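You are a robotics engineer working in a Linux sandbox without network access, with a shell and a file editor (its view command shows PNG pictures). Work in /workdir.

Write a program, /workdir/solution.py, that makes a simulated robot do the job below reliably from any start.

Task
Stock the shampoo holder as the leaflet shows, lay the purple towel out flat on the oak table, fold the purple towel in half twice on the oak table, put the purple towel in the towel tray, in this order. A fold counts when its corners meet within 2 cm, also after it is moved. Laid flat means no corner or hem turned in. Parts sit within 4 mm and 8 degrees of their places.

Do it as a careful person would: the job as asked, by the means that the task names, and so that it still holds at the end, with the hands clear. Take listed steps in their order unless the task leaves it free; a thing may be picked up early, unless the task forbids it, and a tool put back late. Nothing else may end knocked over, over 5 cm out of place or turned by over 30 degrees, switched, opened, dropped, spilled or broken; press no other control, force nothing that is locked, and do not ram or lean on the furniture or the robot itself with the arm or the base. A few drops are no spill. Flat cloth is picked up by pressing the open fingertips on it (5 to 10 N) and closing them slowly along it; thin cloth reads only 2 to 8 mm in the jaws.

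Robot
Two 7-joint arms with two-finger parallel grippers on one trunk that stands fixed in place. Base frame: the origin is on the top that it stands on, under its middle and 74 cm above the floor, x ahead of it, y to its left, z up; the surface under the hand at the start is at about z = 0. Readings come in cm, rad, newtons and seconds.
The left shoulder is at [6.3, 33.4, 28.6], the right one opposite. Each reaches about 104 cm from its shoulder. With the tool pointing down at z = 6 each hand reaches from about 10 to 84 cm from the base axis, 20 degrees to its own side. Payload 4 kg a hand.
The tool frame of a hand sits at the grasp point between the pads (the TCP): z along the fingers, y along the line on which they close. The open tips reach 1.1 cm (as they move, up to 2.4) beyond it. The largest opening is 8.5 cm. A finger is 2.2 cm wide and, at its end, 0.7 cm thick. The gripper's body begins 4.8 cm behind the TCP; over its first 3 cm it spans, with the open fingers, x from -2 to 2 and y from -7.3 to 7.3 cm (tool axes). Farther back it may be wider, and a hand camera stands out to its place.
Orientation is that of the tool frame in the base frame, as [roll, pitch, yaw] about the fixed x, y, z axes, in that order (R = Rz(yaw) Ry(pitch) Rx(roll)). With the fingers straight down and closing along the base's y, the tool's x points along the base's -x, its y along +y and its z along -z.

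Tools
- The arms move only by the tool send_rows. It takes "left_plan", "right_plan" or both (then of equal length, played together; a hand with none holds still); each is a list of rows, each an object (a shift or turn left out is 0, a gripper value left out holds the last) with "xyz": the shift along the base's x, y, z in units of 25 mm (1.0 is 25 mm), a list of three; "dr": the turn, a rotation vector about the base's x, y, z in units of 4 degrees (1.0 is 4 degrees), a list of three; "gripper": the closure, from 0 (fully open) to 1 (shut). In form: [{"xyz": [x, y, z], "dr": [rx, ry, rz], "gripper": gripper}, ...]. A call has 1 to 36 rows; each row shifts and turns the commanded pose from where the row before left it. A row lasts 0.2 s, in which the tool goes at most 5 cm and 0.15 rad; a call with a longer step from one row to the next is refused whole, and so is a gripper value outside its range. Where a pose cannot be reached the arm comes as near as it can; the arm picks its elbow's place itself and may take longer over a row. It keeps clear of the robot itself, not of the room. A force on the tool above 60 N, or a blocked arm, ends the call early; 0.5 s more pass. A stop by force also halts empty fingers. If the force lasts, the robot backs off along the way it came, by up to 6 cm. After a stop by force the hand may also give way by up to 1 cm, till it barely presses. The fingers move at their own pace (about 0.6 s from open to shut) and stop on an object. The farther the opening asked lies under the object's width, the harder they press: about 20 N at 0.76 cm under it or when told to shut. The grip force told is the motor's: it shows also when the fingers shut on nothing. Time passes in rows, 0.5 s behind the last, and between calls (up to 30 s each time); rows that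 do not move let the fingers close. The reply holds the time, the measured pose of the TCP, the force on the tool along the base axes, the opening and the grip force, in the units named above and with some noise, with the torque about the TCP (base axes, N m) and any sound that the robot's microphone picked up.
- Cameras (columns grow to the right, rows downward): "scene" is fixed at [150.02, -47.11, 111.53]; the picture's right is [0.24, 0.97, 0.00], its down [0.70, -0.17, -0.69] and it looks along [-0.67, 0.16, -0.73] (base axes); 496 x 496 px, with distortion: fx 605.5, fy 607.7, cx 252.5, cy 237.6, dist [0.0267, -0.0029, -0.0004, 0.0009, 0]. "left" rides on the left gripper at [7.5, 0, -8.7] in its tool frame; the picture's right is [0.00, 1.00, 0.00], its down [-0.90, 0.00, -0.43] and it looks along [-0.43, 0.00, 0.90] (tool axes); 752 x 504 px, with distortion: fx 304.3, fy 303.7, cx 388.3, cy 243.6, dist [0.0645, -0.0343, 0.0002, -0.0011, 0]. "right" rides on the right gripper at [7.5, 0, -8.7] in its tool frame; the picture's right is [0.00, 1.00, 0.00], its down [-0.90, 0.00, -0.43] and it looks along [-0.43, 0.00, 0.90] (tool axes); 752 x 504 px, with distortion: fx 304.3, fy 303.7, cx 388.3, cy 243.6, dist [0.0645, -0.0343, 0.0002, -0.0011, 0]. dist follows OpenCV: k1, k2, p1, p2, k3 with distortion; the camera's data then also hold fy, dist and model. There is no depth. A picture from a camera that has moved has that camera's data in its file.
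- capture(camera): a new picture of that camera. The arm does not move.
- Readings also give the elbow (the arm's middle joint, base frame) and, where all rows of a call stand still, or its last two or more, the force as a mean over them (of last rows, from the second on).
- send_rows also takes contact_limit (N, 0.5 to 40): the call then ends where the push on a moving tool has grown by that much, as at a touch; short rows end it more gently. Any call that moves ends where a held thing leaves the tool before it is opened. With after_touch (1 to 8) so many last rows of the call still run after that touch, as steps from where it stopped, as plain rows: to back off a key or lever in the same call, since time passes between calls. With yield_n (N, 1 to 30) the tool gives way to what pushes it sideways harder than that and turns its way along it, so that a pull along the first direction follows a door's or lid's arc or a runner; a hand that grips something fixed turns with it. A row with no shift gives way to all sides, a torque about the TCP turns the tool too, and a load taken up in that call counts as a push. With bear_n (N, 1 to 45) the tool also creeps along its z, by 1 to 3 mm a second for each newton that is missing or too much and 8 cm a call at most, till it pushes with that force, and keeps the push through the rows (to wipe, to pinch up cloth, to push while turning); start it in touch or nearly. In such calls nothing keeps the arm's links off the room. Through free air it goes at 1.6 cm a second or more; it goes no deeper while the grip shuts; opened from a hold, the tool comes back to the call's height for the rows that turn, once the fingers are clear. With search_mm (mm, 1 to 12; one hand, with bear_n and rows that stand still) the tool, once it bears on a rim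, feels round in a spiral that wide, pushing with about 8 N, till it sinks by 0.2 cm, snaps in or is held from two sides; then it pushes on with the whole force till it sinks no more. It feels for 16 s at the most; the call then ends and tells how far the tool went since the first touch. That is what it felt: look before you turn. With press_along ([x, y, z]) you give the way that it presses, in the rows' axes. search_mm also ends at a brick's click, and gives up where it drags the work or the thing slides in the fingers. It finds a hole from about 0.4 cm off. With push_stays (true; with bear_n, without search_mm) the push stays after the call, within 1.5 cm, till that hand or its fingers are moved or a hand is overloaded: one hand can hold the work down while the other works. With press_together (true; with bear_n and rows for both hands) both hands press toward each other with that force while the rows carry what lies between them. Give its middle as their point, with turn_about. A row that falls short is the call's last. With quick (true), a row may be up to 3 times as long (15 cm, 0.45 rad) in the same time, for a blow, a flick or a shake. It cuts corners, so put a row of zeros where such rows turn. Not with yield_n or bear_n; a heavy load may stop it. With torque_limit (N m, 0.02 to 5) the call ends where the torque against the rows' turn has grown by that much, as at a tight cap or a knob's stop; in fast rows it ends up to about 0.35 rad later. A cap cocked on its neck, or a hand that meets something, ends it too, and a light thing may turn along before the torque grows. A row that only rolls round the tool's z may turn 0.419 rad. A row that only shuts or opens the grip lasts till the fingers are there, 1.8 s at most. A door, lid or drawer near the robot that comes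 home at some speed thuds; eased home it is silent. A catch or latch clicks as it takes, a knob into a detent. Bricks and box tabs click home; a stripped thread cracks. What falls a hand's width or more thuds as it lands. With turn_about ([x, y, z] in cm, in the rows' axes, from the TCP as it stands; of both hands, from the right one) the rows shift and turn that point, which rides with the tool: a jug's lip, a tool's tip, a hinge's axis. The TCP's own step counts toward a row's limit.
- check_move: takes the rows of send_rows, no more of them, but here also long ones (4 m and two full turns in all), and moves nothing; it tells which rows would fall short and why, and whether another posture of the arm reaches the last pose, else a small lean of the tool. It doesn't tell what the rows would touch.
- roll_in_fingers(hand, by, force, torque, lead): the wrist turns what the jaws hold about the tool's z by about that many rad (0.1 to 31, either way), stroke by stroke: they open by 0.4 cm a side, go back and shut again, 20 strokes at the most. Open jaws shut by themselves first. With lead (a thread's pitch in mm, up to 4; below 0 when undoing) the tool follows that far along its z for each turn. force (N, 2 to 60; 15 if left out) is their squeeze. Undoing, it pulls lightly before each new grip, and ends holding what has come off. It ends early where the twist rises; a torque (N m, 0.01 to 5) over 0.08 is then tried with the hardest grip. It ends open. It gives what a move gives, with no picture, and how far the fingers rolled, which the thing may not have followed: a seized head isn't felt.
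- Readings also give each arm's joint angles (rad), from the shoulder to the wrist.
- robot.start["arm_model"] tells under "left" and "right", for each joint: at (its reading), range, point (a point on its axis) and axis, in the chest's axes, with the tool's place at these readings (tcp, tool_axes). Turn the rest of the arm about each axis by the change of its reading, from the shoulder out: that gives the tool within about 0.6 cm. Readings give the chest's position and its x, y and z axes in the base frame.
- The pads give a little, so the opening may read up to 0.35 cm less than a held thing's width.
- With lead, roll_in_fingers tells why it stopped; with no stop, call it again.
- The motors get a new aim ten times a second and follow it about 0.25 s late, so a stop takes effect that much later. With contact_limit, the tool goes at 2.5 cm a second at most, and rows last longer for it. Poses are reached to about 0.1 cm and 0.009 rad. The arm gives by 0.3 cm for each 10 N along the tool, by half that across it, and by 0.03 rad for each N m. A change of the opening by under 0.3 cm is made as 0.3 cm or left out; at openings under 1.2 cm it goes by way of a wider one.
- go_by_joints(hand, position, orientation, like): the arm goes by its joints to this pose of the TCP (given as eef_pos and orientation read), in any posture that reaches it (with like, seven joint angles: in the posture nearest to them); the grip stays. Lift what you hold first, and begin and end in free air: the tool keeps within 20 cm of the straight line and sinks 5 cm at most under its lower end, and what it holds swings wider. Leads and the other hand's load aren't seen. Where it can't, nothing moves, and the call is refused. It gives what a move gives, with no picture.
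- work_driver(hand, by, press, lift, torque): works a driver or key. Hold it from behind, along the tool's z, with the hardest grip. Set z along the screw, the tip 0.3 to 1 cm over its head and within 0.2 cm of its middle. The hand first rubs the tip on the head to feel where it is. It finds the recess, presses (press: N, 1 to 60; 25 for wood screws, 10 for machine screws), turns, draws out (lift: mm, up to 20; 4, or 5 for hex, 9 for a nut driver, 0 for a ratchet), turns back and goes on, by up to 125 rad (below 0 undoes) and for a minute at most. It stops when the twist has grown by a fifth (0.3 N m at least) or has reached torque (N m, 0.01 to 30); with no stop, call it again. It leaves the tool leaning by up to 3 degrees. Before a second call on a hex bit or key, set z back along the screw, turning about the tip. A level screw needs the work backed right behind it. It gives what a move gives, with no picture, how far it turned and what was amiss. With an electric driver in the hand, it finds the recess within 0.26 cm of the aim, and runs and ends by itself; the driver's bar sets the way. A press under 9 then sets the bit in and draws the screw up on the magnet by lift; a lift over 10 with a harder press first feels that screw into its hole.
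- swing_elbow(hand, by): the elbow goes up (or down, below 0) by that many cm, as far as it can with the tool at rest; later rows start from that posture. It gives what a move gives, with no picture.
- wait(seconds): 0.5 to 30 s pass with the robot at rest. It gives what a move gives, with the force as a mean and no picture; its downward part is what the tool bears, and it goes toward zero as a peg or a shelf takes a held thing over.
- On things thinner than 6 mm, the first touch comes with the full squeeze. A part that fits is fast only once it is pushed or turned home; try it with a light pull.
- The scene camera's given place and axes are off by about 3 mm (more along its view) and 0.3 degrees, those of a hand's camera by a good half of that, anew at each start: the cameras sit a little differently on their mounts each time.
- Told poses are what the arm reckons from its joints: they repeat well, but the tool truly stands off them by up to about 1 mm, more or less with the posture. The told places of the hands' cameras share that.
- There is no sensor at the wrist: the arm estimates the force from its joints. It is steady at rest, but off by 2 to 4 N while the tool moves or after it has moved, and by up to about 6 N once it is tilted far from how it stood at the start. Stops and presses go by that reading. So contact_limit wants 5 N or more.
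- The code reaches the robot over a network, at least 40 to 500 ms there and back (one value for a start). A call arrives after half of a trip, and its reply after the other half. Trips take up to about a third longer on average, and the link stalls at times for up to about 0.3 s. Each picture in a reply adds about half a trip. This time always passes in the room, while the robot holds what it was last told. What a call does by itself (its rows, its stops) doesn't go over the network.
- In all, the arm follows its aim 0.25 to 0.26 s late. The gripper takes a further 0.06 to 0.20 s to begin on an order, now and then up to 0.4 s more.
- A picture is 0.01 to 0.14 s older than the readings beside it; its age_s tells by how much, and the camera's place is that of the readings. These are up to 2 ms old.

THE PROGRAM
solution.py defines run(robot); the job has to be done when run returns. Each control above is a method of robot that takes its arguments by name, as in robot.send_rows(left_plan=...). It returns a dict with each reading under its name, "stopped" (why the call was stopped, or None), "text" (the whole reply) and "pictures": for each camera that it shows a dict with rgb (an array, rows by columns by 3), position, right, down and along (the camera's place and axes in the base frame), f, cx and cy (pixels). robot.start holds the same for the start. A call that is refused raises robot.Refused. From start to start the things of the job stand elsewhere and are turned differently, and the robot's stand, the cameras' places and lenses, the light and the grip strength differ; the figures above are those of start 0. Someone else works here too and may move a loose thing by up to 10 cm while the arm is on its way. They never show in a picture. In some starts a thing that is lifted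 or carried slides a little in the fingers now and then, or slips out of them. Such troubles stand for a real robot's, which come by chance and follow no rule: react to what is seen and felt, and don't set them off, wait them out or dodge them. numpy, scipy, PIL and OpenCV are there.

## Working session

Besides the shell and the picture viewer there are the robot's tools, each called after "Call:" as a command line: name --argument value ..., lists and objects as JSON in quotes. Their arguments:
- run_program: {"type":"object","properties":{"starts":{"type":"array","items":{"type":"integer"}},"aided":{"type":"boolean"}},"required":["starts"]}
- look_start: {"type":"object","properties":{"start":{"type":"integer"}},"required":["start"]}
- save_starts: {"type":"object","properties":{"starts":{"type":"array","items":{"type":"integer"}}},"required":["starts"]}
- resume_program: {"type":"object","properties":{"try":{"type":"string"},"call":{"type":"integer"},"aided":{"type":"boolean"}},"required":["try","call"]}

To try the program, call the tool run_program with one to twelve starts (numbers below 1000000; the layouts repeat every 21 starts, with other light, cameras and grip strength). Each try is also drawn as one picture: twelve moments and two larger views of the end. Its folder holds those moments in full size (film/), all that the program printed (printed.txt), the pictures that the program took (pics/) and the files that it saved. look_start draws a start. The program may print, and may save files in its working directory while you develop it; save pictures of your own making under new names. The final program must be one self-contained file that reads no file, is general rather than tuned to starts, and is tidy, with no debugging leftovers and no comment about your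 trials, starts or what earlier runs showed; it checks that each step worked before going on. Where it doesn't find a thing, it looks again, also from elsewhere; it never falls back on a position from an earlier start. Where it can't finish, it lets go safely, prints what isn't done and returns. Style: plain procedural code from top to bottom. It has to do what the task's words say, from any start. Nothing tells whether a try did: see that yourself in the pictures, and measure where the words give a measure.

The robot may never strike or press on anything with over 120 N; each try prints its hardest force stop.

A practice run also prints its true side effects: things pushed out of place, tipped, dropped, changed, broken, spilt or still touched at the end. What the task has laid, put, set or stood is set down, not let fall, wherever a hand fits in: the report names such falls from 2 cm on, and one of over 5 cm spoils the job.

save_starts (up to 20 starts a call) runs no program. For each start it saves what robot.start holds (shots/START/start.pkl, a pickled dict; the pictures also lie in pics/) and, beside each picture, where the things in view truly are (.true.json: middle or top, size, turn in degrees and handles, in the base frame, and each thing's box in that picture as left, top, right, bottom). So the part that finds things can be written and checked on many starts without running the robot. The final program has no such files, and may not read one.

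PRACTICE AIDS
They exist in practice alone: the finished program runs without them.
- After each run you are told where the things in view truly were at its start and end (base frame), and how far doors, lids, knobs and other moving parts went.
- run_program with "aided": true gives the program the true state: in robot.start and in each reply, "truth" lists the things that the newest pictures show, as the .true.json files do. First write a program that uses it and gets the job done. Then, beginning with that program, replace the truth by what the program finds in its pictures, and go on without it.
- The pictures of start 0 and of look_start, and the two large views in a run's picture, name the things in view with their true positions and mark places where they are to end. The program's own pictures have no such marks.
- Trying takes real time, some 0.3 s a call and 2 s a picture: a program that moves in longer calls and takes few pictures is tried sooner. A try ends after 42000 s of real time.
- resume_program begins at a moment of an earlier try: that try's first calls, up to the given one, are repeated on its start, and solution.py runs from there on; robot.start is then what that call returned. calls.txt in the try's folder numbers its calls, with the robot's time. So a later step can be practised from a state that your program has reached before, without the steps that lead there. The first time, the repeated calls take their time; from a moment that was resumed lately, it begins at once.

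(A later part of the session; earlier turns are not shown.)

```bash
cd /workdir; for f in runs/023*/log.txt; do echo == $f; grep -v "   shot\|elbow" $f | grep "INJECT\|] search\|TROUBLE\|DONE\|left \[" | cut -c1-250 | awk '!s[substr($0,7,60)]++' | head -22; done; cat scan.txt
```

```text
== runs/023_start68/log.txt
[108] left [[51.9, -38.7, 6.6], ('tilt', 0), ('foot_top_z', [0.8, 12.3])] [51.8, -38.82]
[137] left [[55.4, -43.5, 6.6], ('tilt', 0), ('foot_top_z', [0.8, 12.3])] [55.36, -43.55]
[168] left [[59.0, -48.4, 6.6], ('tilt', 0), ('foot_top_z', [0.8, 12.3])] [58.92, -48.27]
[193] INJECT drop mask tub 6 14 [61.9, -46.0, 22.0] ([6.42, -4.72, 19.15], [[64.4, -40.7, 2.1], ('tilt', 0), ('foot_top_z', [0.0, 4.2])])
[193] TROUBLE the right hand did not arrive [[64.4, -40.7, 2.1], ('tilt', 0), ('foot_top_z', [0.0, 4.2])]
[204] search mask tub 1.24 [64.5, -40.7, 3.5] [64.44, -40.7, 0.14] [0.01, -0.01, 1.0] centre [64.5, -40.7, 2.1] [[64.4, -40.7, 2.1], ('tilt', 0), ('foot_top_z', [0.0, 4.2])]
[242] left [[47.9, -44.2, 2.9], ('tilt', 0), ('foot_top_z', [0.8, 5.0])] [47.88, -44.24]
[269] INJECT drop scalp brush 13 14 [56.9, -33.8, 26.5] ([1.73, -6.2, 24.08], [[59.6, -39.6, 2.4], ('tilt', 0), ('foot_top_z', [0.0, 4.7])])
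[269] TROUBLE the right hand did not arrive [[59.6, -39.6, 2.4], ('tilt', 0), ('foot_top_z', [0.0, 4.7])]
[320] search scalp brush 1.25 [60.2, -39.3, 2.3] [59.71, -39.52, 0.23] [-0.03, -0.01, 1.0] centre [59.6, -39.5, 2.4] [[59.6, -39.6, 2.4], ('tilt', 0), ('foot_top_z', [0.0, 4.7])]
[361] left [[50.2, -51.1, 4.4], ('tilt', 0), ('foot_top_z', [2.0, 6.7])] [52.46, -50.55]
[376] search scalp brush 1.4 [50.4, -51.0, 3.4] [50.29, -51.11, 2.21] [-0.01, 0.02, 1.0] centre [50.3, -51.1, 4.4] [[50.2, -51.1, 4.4], ('tilt', 0), ('foot_top_z', [2.0, 6.7])]
[415] left [[52.5, -50.6, 3.2], ('tilt', 0), ('foot_top_z', [0.8, 5.5])] [52.46, -50.55]
[417] DONE
== runs/023_start69/log.txt
[96] INJECT drop shampoo bottle 6 14 [76.6, -21.0, 16.0] ([-1.69, 0.97, 10.53], [[79.3, -22.7, 5.8], ('tilt', 0), ('foot_top_z', [0.0, 11.5])])
[96] TROUBLE the right hand did not arrive [[79.3, -22.7, 5.8], ('tilt', 0), ('foot_top_z', [0.0, 11.5])]
[111] search shampoo bottle 1.04 [79.5, -22.8, 3.6] [79.32, -22.7, 0.1] [0.0, -0.01, 1.0] centre [79.3, -22.7, 5.7] [[79.3, -22.7, 5.8], ('tilt', 0), ('foot_top_z', [0.0, 11.5])]
[150] left [[63.1, -14.4, 6.6], ('tilt', 0), ('foot_top_z', [0.8, 12.3])] [63.11, -14.35]
[177] left [[59.4, -19.0, 6.6], ('tilt', 0), ('foot_top_z', [0.8, 12.3])] [59.38, -18.95]
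[199] INJECT drop tonic bottle 6 14 [73.9, -29.1, 22.0] ([2.91, -1.96, 16.06], [[76.6, -29.7, 5.8], ('tilt', 0), ('foot_top_z', [0.0, 11.5])])
[199] TROUBLE the right hand did not arrive [[76.6, -29.7, 5.8], ('tilt', 0), ('foot_top_z', [0.0, 11.5])]
[216] search tonic bottle 0.97 [76.7, -29.6, 3.3] [76.57, -29.81, 0.12] [0.0, 0.01, 1.0] centre [76.6, -29.7, 5.7] [[76.6, -29.7, 5.8], ('tilt', 0), ('foot_top_z', [0.0, 11.5])]
[259] left [[55.6, -23.7, 6.6], ('tilt', 0), ('foot_top_z', [0.8, 12.3])] [55.66, -23.55]
[294] INJECT drop mask tub 12 14 [57.0, -12.5, 22.0] ([0.34, -0.23, 18.15], [[56.7, -12.2, 3.8], ('tilt', 36), ('foot_top_z', [0.6, 7.0])])
[294] TROUBLE the right hand did not arrive [[56.7, -12.2, 3.8], ('tilt', 36), ('foot_top_z', [0.6, 7.0])]
[311] search mask tub 1.22 [56.9, -11.2, 4.4] [56.71, -13.42, 2.26] [0.04, 0.61, 0.79] centre [56.8, -12.2, 3.8] [[56.7, -12.2, 3.8], ('tilt', 36), ('foot_top_z', [0.6, 7.0])]
[356] left [[56.8, -11.9, 2.9], ('tilt', 0), ('foot_top_z', [0.8, 5.0])] [56.82, -11.86]
[393] INJECT drop scalp brush 2 3 [50.8, -17.2, 11.7] ([12.73, 2.52, 7.84], [[44.5, -7.2, 2.1], ('tilt', 112), ('foot_top_z', [-1.7, 6.0])])
[393] TROUBLE the right hand did not arrive [[44.5, -7.2, 2.1], ('tilt', 112), ('foot_top_z', [-1.7, 6.0])]
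[407] search scalp brush 1.06 [42.9, -8.6, 2.3] [44.91, -10.59, 3.82] [-0.63, 0.52, -0.58] centre [43.5, -9.4, 2.5] [[43.5, -9.4, 2.1], ('tilt', 112), ('foot_top_z', [-2.1, 6.4])]
[413] TROUBLE there is no room to take the scalp brush [[43.5, -9.4, 2.1], ('tilt', 112), ('foot_top_z', [-2.1, 6.4])]
[478] search scalp brush 0.93 [43.0, -8.4, 2.4] [45.01, -10.67, 3.35] [-0.67, 0.56, -0.49] centre [43.5, -9.4, 2.3] [[43.5, -9.4, 2.1], ('tilt', 112), ('foot_top_z', [-2.1, 6.4])]
[546] search scalp brush 0.97 [42.9, -8.7, 2.8] [44.9, -10.66, 3.69] [-0.64, 0.55, -0.54] centre [43.5, -9.4, 2.5] [[43.5, -9.4, 2.1], ('tilt', 112), ('foot_top_z', [-2.1, 6.4])]
[614] search scalp brush 1.04 [42.9, -8.6, 2.7] [45.05, -10.48, 3.79] [-0.67, 0.49, -0.56] centre [43.6, -9.4, 2.6] [[43.5, -9.4, 2.1], ('tilt', 112), ('foot_top_z', [-2.1, 6.4])]
[684] search scalp brush 0.95 [43.0, -8.5, 2.4] [45.05, -10.68, 3.21] [-0.69, 0.55, -0.46] centre [43.5, -9.4, 2.2] [[43.5, -9.4, 2.1], ('tilt', 112), ('foot_top_z', [-2.1, 6.4])]
[754] search scalp brush 0.93 [43.0, -8.4, 2.3] [45.01, -10.69, 3.32] [-0.68, 0.56, -0.47] centre [43.5, -9.5, 2.3] [[43.5, -9.4, 2.1], ('tilt', 112), ('foot_top_z', [-2.1, 6.4])]
== runs/023_start70/log.txt
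[104] left [[43.9, -34.1, 6.6], ('tilt', 0), ('foot_top_z', [0.8, 12.3])] [43.94, -34.08]
[132] left [[49.8, -35.3, 6.6], ('tilt', 0), ('foot_top_z', [0.8, 12.3])] [49.71, -35.41]
[156] INJECT drop tonic bottle 4 8 [57.9, -35.8, 16.1] ([1.72, -1.08, 7.11], [[59.0, -35.2, 8.8], ('tilt', 2), ('foot_top_z', [2.9, 14.6])])
[156] TROUBLE the right hand did not arrive [[59.0, -35.2, 8.8], ('tilt', 2), ('foot_top_z', [2.9, 14.6])]
[168] search tonic bottle 1.18 [64.5, -31.8, 2.8] [60.38, -34.49, 1.92] [0.87, 0.5, 0.02] centre [65.2, -31.7, 2.0] [[65.4, -31.7, 1.9], ('tilt', 90), ('foot_top_z', [-0.7, 4.6])]
[200] left [[66.1, -39.6, 5.8], ('tilt', 0), ('foot_top_z', [0.0, 11.5])] [55.47, -36.74]
[210] search tonic bottle 0.88 [65.6, -40.0, 4.2] [66.18, -39.54, 0.14] [-0.01, -0.0, 1.0] centre [66.1, -39.5, 5.7] [[66.1, -39.6, 5.8], ('tilt', 0), ('foot_top_z', [0.0, 11.5])]
[248] left [[55.5, -36.8, 6.6], ('tilt', 0), ('foot_top_z', [0.8, 12.3])] [55.47, -36.74]
[285] left [[44.4, -40.9, 2.9], ('tilt', 0), ('foot_top_z', [0.8, 5.0])] [44.45, -40.83]
[308] INJECT drop scalp brush 14 14 [81.4, -40.8, 35.0] ([12.95, 14.29, 27.85], [[79.5, -31.9, 2.4], ('tilt', 0), ('foot_top_z', [0.0, 4.7])])
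[308] TROUBLE the right hand did not arrive [[79.5, -31.9, 2.4], ('tilt', 0), ('foot_top_z', [0.0, 4.7])]
[321] search scalp brush 1.41 [79.9, -31.7, 2.0] [79.56, -31.82, 0.31] [-0.05, 0.01, 1.0] centre [79.5, -31.8, 2.5] [[79.5, -31.9, 2.4], ('tilt', 0), ('foot_top_z', [0.0, 4.7])]
[365] left [[52.0, -42.6, 3.2], ('tilt', 0), ('foot_top_z', [0.8, 5.5])] [52.05, -42.58]
[368] DONE
== runs/023_start71/log.txt
[96] INJECT drop shampoo bottle 14 14 [52.3, -22.6, 12.7] ([-2.93, 0.2, 5.43], [[51.9, -23.1, 6.6], ('tilt', 0), ('foot_top_z', [0.8, 12.3])])
[96] TROUBLE the right hand did not arrive [[51.9, -23.1, 6.6], ('tilt', 0), ('foot_top_z', [0.8, 12.3])]
[108] search shampoo bottle 1.07 [51.9, -23.4, 3.8] [52.1, -23.29, 0.93] [-0.01, 0.02, 1.0] centre [52.0, -23.2, 6.5] [[51.9, -23.1, 6.6], ('tilt', 0), ('foot_top_z', [0.8, 12.3])]
[129] INJECT drop rinse bottle 10 14 [71.6, -46.9, 28.0] ([-5.4, 0.24, 21.61], [[72.6, -47.5, 5.8], ('tilt', 0), ('foot_top_z', [0.0, 11.5])])
[129] TROUBLE the right hand did not arrive [[72.6, -47.5, 5.8], ('tilt', 0), ('foot_top_z', [0.0, 11.5])]
[138] search rinse bottle 1.23 [72.7, -47.5, 2.9] [72.77, -47.48, 0.0] [-0.0, -0.0, 1.0] centre [72.8, -47.5, 5.6] [[72.7, -47.5, 5.8], ('tilt', 0), ('foot_top_z', [0.0, 11.5])]
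[163] TROUBLE the right hand did not arrive [[77.8, -43.2, 1.9], ('tilt', 90), ('foot_top_z', [-0.2, 4.0])]
[170] search rinse bottle 1.26 [77.2, -43.2, 2.4] [71.97, -42.82, 1.82] [1.0, -0.07, 0.01] centre [77.6, -43.2, 1.9] [[77.8, -43.2, 1.9], ('tilt', 90), ('foot_top_z', [-0.2, 4.0])]
[178] TROUBLE there is no room to take the rinse bottle [[77.8, -43.2, 1.9], ('tilt', 90), ('foot_top_z', [-0.2, 4.0])]
[192] search rinse bottle 0.06 [52.0, -3.8, 0.5] [48.35, -11.84, -0.16] [0.27, 0.92, -0.29] centre [49.9, -6.7, -1.8] [[77.8, -43.2, 1.9], ('tilt', 90), ('foot_top_z', [-0.2, 4.0])]
[202] TROUBLE the rinse bottle is no longer where it was [[77.8, -43.2, 1.9], ('tilt', 90), ('foot_top_z', [-0.2, 4.0])]
[215] search rinse bottle 1.26 [77.2, -43.2, 2.6] [72.02, -42.78, 2.03] [1.0, -0.08, -0.0] centre [77.6, -43.2, 2.0] [[77.8, -43.2, 1.9], ('tilt', 90), ('foot_top_z', [-0.2, 4.0])]
[238] search rinse bottle 1.26 [77.2, -43.2, 2.4] [71.98, -42.81, 2.0] [1.0, -0.08, -0.0] centre [77.6, -43.2, 2.0] [[77.8, -43.2, 1.9], ('tilt', 90), ('foot_top_z', [-0.2, 4.0])]
[258] search rinse bottle 1.32 [76.9, -43.2, 2.5] [72.37, -42.84, 2.05] [1.0, -0.08, -0.02] centre [77.9, -43.3, 1.9] [[77.8, -43.2, 1.9], ('tilt', 90), ('foot_top_z', [-0.2, 4.0])]
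[279] search rinse bottle 1.32 [76.9, -43.2, 2.5] [72.36, -42.84, 2.09] [1.0, -0.08, -0.02] centre [77.9, -43.3, 2.0] [[77.8, -43.2, 1.9], ('tilt', 90), ('foot_top_z', [-0.2, 4.0])]
[301] search rinse bottle 1.29 [77.1, -43.2, 2.4] [71.99, -42.81, 1.98] [1.0, -0.08, -0.01] centre [77.6, -43.2, 2.0] [[77.8, -43.2, 1.9], ('tilt', 90), ('foot_top_z', [-0.2, 4.0])]
[324] search rinse bottle 1.33 [77.1, -43.2, 2.4] [71.97, -42.82, 1.95] [1.0, -0.08, -0.0] centre [77.6, -43.3, 1.9] [[77.8, -43.2, 1.9], ('tilt', 90), ('foot_top_z', [-0.2, 4.0])]
[346] search rinse bottle 1.26 [77.1, -43.2, 2.4] [72.0, -42.81, 1.87] [1.0, -0.08, 0.01] centre [77.6, -43.2, 1.9] [[77.8, -43.2, 1.9], ('tilt', 90), ('foot_top_z', [-0.2, 4.0])]
[366] search rinse bottle 1.29 [77.1, -43.2, 2.4] [71.99, -42.8, 1.95] [1.0, -0.08, 0.0] centre [77.6, -43.2, 2.0] [[77.8, -43.2, 1.9], ('tilt', 90), ('foot_top_z', [-0.2, 4.0])]
[388] search rinse bottle 1.3 [76.9, -43.2, 2.5] [72.0, -42.78, 1.9] [1.0, -0.08, -0.0] centre [77.6, -43.2, 1.9] [[77.8, -43.2, 1.9], ('tilt', 90), ('foot_top_z', [-0.2, 4.0])]
[409] search rinse bottle 1.33 [77.1, -43.2, 2.5] [71.97, -42.82, 1.92] [1.0, -0.08, 0.01] centre [77.6, -43.2, 2.0] [[77.8, -43.2, 1.9], ('tilt', 90), ('foot_top_z', [-0.2, 4.0])]
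[430] search rinse bottle 1.31 [76.8, -43.2, 2.5] [71.99, -42.82, 1.95] [1.0, -0.08, 0.0] centre [77.6, -43.2, 2.0] [[77.8, -43.2, 1.9], ('tilt', 90), ('foot_top_z', [-0.2, 4.0])]
== runs/023_start72/log.txt
[102] left [[61.4, -10.6, 6.6], ('tilt', 0), ('foot_top_z', [0.8, 12.3])] [61.41, -10.53]
[133] left [[55.4, -11.4, 6.6], ('tilt', 0), ('foot_top_z', [0.8, 12.3])] [55.54, -11.25]
[161] INJECT drop tonic bottle 1 1 [49.5, -12.1, 13.0] ([-0.03, -0.05, 6.4], [[49.5, -12.0, 6.6], ('tilt', 0), ('foot_top_z', [0.8, 12.3])])
[161] TROUBLE the right hand did not arrive [[49.5, -12.0, 6.6], ('tilt', 0), ('foot_top_z', [0.8, 12.3])]
[175] search tonic bottle 1.03 [49.6, -12.1, 4.1] [49.64, -12.04, 0.93] [-0.02, -0.0, 1.0] centre [49.5, -12.1, 6.5] [[49.5, -12.0, 6.6], ('tilt', 0), ('foot_top_z', [0.8, 12.3])]
[199] INJECT drop mask tub 5 7 [58.5, -4.2, 13.7] ([-3.15, -0.13, 10.36], [[58.6, -4.3, 2.9], ('tilt', 0), ('foot_top_z', [0.8, 5.0])])
[199] TROUBLE the right hand did not arrive [[58.6, -4.3, 2.9], ('tilt', 0), ('foot_top_z', [0.8, 5.0])]
[212] search mask tub 1.17 [58.6, -4.5, 4.0] [58.59, -2.98, 7.47] [-0.01, -0.41, -0.91] centre [58.6, -3.8, 5.7] [[58.6, -4.3, 2.9], ('tilt', 0), ('foot_top_z', [0.8, 5.0])]
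[236] TROUBLE the right hand did not arrive [[71.7, -8.8, 35.1], ('tilt', 51), ('foot_top_z', [31.4, 38.9])]
== runs/023_start73/log.txt
[92] INJECT drop shampoo bottle 9 14 [61.5, -39.8, 16.0] ([0.76, -4.0, 10.17], [[63.9, -43.1, 5.8], ('tilt', 0), ('foot_top_z', [0.0, 11.5])])
[92] TROUBLE the right hand did not arrive [[63.9, -43.1, 5.8], ('tilt', 0), ('foot_top_z', [0.0, 11.5])]
[104] search shampoo bottle 1.05 [63.3, -43.3, 3.9] [63.75, -43.02, 0.23] [0.0, -0.0, 1.0] centre [63.8, -43.0, 5.8] [[63.9, -43.1, 5.8], ('tilt', 0), ('foot_top_z', [0.0, 11.5])]
[134] left [[56.6, -31.3, 6.6], ('tilt', 0), ('foot_top_z', [0.8, 12.3])] [56.59, -31.28]
[155] INJECT drop rinse bottle 6 9 [50.6, -31.1, 19.4] ([0.1, 0.06, 12.84], [[50.6, -31.1, 6.6], ('tilt', 0), ('foot_top_z', [0.8, 12.3])])
[155] TROUBLE the right hand did not arrive [[50.6, -31.1, 6.6], ('tilt', 0), ('foot_top_z', [0.8, 12.3])]
[170] search rinse bottle 1.07 [50.8, -31.2, 3.4] [50.65, -31.12, 2.0] [-0.05, 0.07, 1.0] centre [50.4, -30.7, 7.6] [[50.6, -31.1, 6.6], ('tilt', 0), ('foot_top_z', [0.8, 12.3])]
[222] left [[50.5, -44.1, 5.8], ('tilt', 0), ('foot_top_z', [0.0, 11.5])] [50.68, -31.18]
[250] left [[50.6, -31.1, 6.6], ('tilt', 0), ('foot_top_z', [0.8, 12.3])] [50.68, -31.18]
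[270] INJECT drop tonic bottle 7 14 [51.4, -30.3, 28.1] ([-12.96, -3.08, 20.67], [[51.4, -26.3, 3.8], ('tilt', 92), ('foot_top_z', [1.4, 6.3])])
[270] TROUBLE the right hand did not arrive [[51.4, -26.3, 3.8], ('tilt', 92), ('foot_top_z', [1.4, 6.3])]
[316] search tonic bottle 1.13 [52.4, -25.6, 3.8] [56.64, -23.74, 4.15] [-0.9, -0.43, -0.04] centre [51.6, -26.1, 3.9] [[51.4, -26.3, 3.8], ('tilt', 92), ('foot_top_z', [1.4, 6.3])]
[323] TROUBLE there is no room to take the tonic bottle [[51.4, -26.3, 3.8], ('tilt', 92), ('foot_top_z', [1.4, 6.3])]
[340] search tonic bottle 1.16 [52.6, -25.4, 4.6] [56.1, -23.87, 4.69] [-0.89, -0.44, -0.1] centre [51.1, -26.3, 4.1] [[51.4, -26.3, 3.8], ('tilt', 92), ('foot_top_z', [1.4, 6.3])]
[362] search tonic bottle 1.16 [52.2, -25.7, 4.2] [56.62, -23.67, 3.79] [-0.9, -0.44, 0.0] centre [51.6, -26.1, 3.8] [[51.4, -26.3, 3.8], ('tilt', 92), ('foot_top_z', [1.4, 6.3])]
[382] search tonic bottle 1.02 [52.9, -25.2, 4.8] [56.36, -23.92, 4.38] [-0.91, -0.42, -0.04] centre [51.3, -26.3, 4.2] [[51.4, -26.3, 3.8], ('tilt', 92), ('foot_top_z', [1.4, 6.3])]
[402] search tonic bottle 1.12 [52.7, -25.4, 4.5] [56.12, -23.86, 4.66] [-0.89, -0.44, -0.11] centre [51.1, -26.3, 4.1] [[51.4, -26.3, 3.8], ('tilt', 92), ('foot_top_z', [1.4, 6.3])]
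[422] search tonic bottle 0.81 [53.6, -25.0, 4.0] [56.56, -23.68, 3.56] [-0.9, -0.43, 0.09] centre [51.5, -26.1, 4.1] [[51.4, -26.3, 3.8], ('tilt', 92), ('foot_top_z', [1.4, 6.3])]
[440] search tonic bottle 0.87 [53.5, -25.1, 4.2] [56.6, -23.62, 3.76] [-0.9, -0.44, 0.02] centre [51.6, -26.1, 3.9] [[51.4, -26.3, 3.8], ('tilt', 92), ('foot_top_z', [1.4, 6.3])]
[458] search tonic bottle 1.2 [52.2, -25.7, 4.3] [56.65, -23.63, 3.82] [-0.9, -0.44, -0.01] centre [51.6, -26.1, 3.7] [[51.4, -26.3, 3.8], ('tilt', 92), ('foot_top_z', [1.4, 6.3])]
[478] search tonic bottle 1.11 [52.7, -25.4, 4.4] [56.13, -23.89, 4.66] [-0.89, -0.44, -0.11] centre [51.1, -26.3, 4.1] [[51.4, -26.3, 3.8], ('tilt', 92), ('foot_top_z', [1.4, 6.3])]
[500] search tonic bottle 1.09 [52.1, -25.7, 4.1] [56.55, -23.69, 3.93] [-0.9, -0.43, 0.02] centre [51.5, -26.1, 4.1] [[51.4, -26.3, 3.8], ('tilt', 92), ('foot_top_z', [1.4, 6.3])]
fit6.py 56 
```

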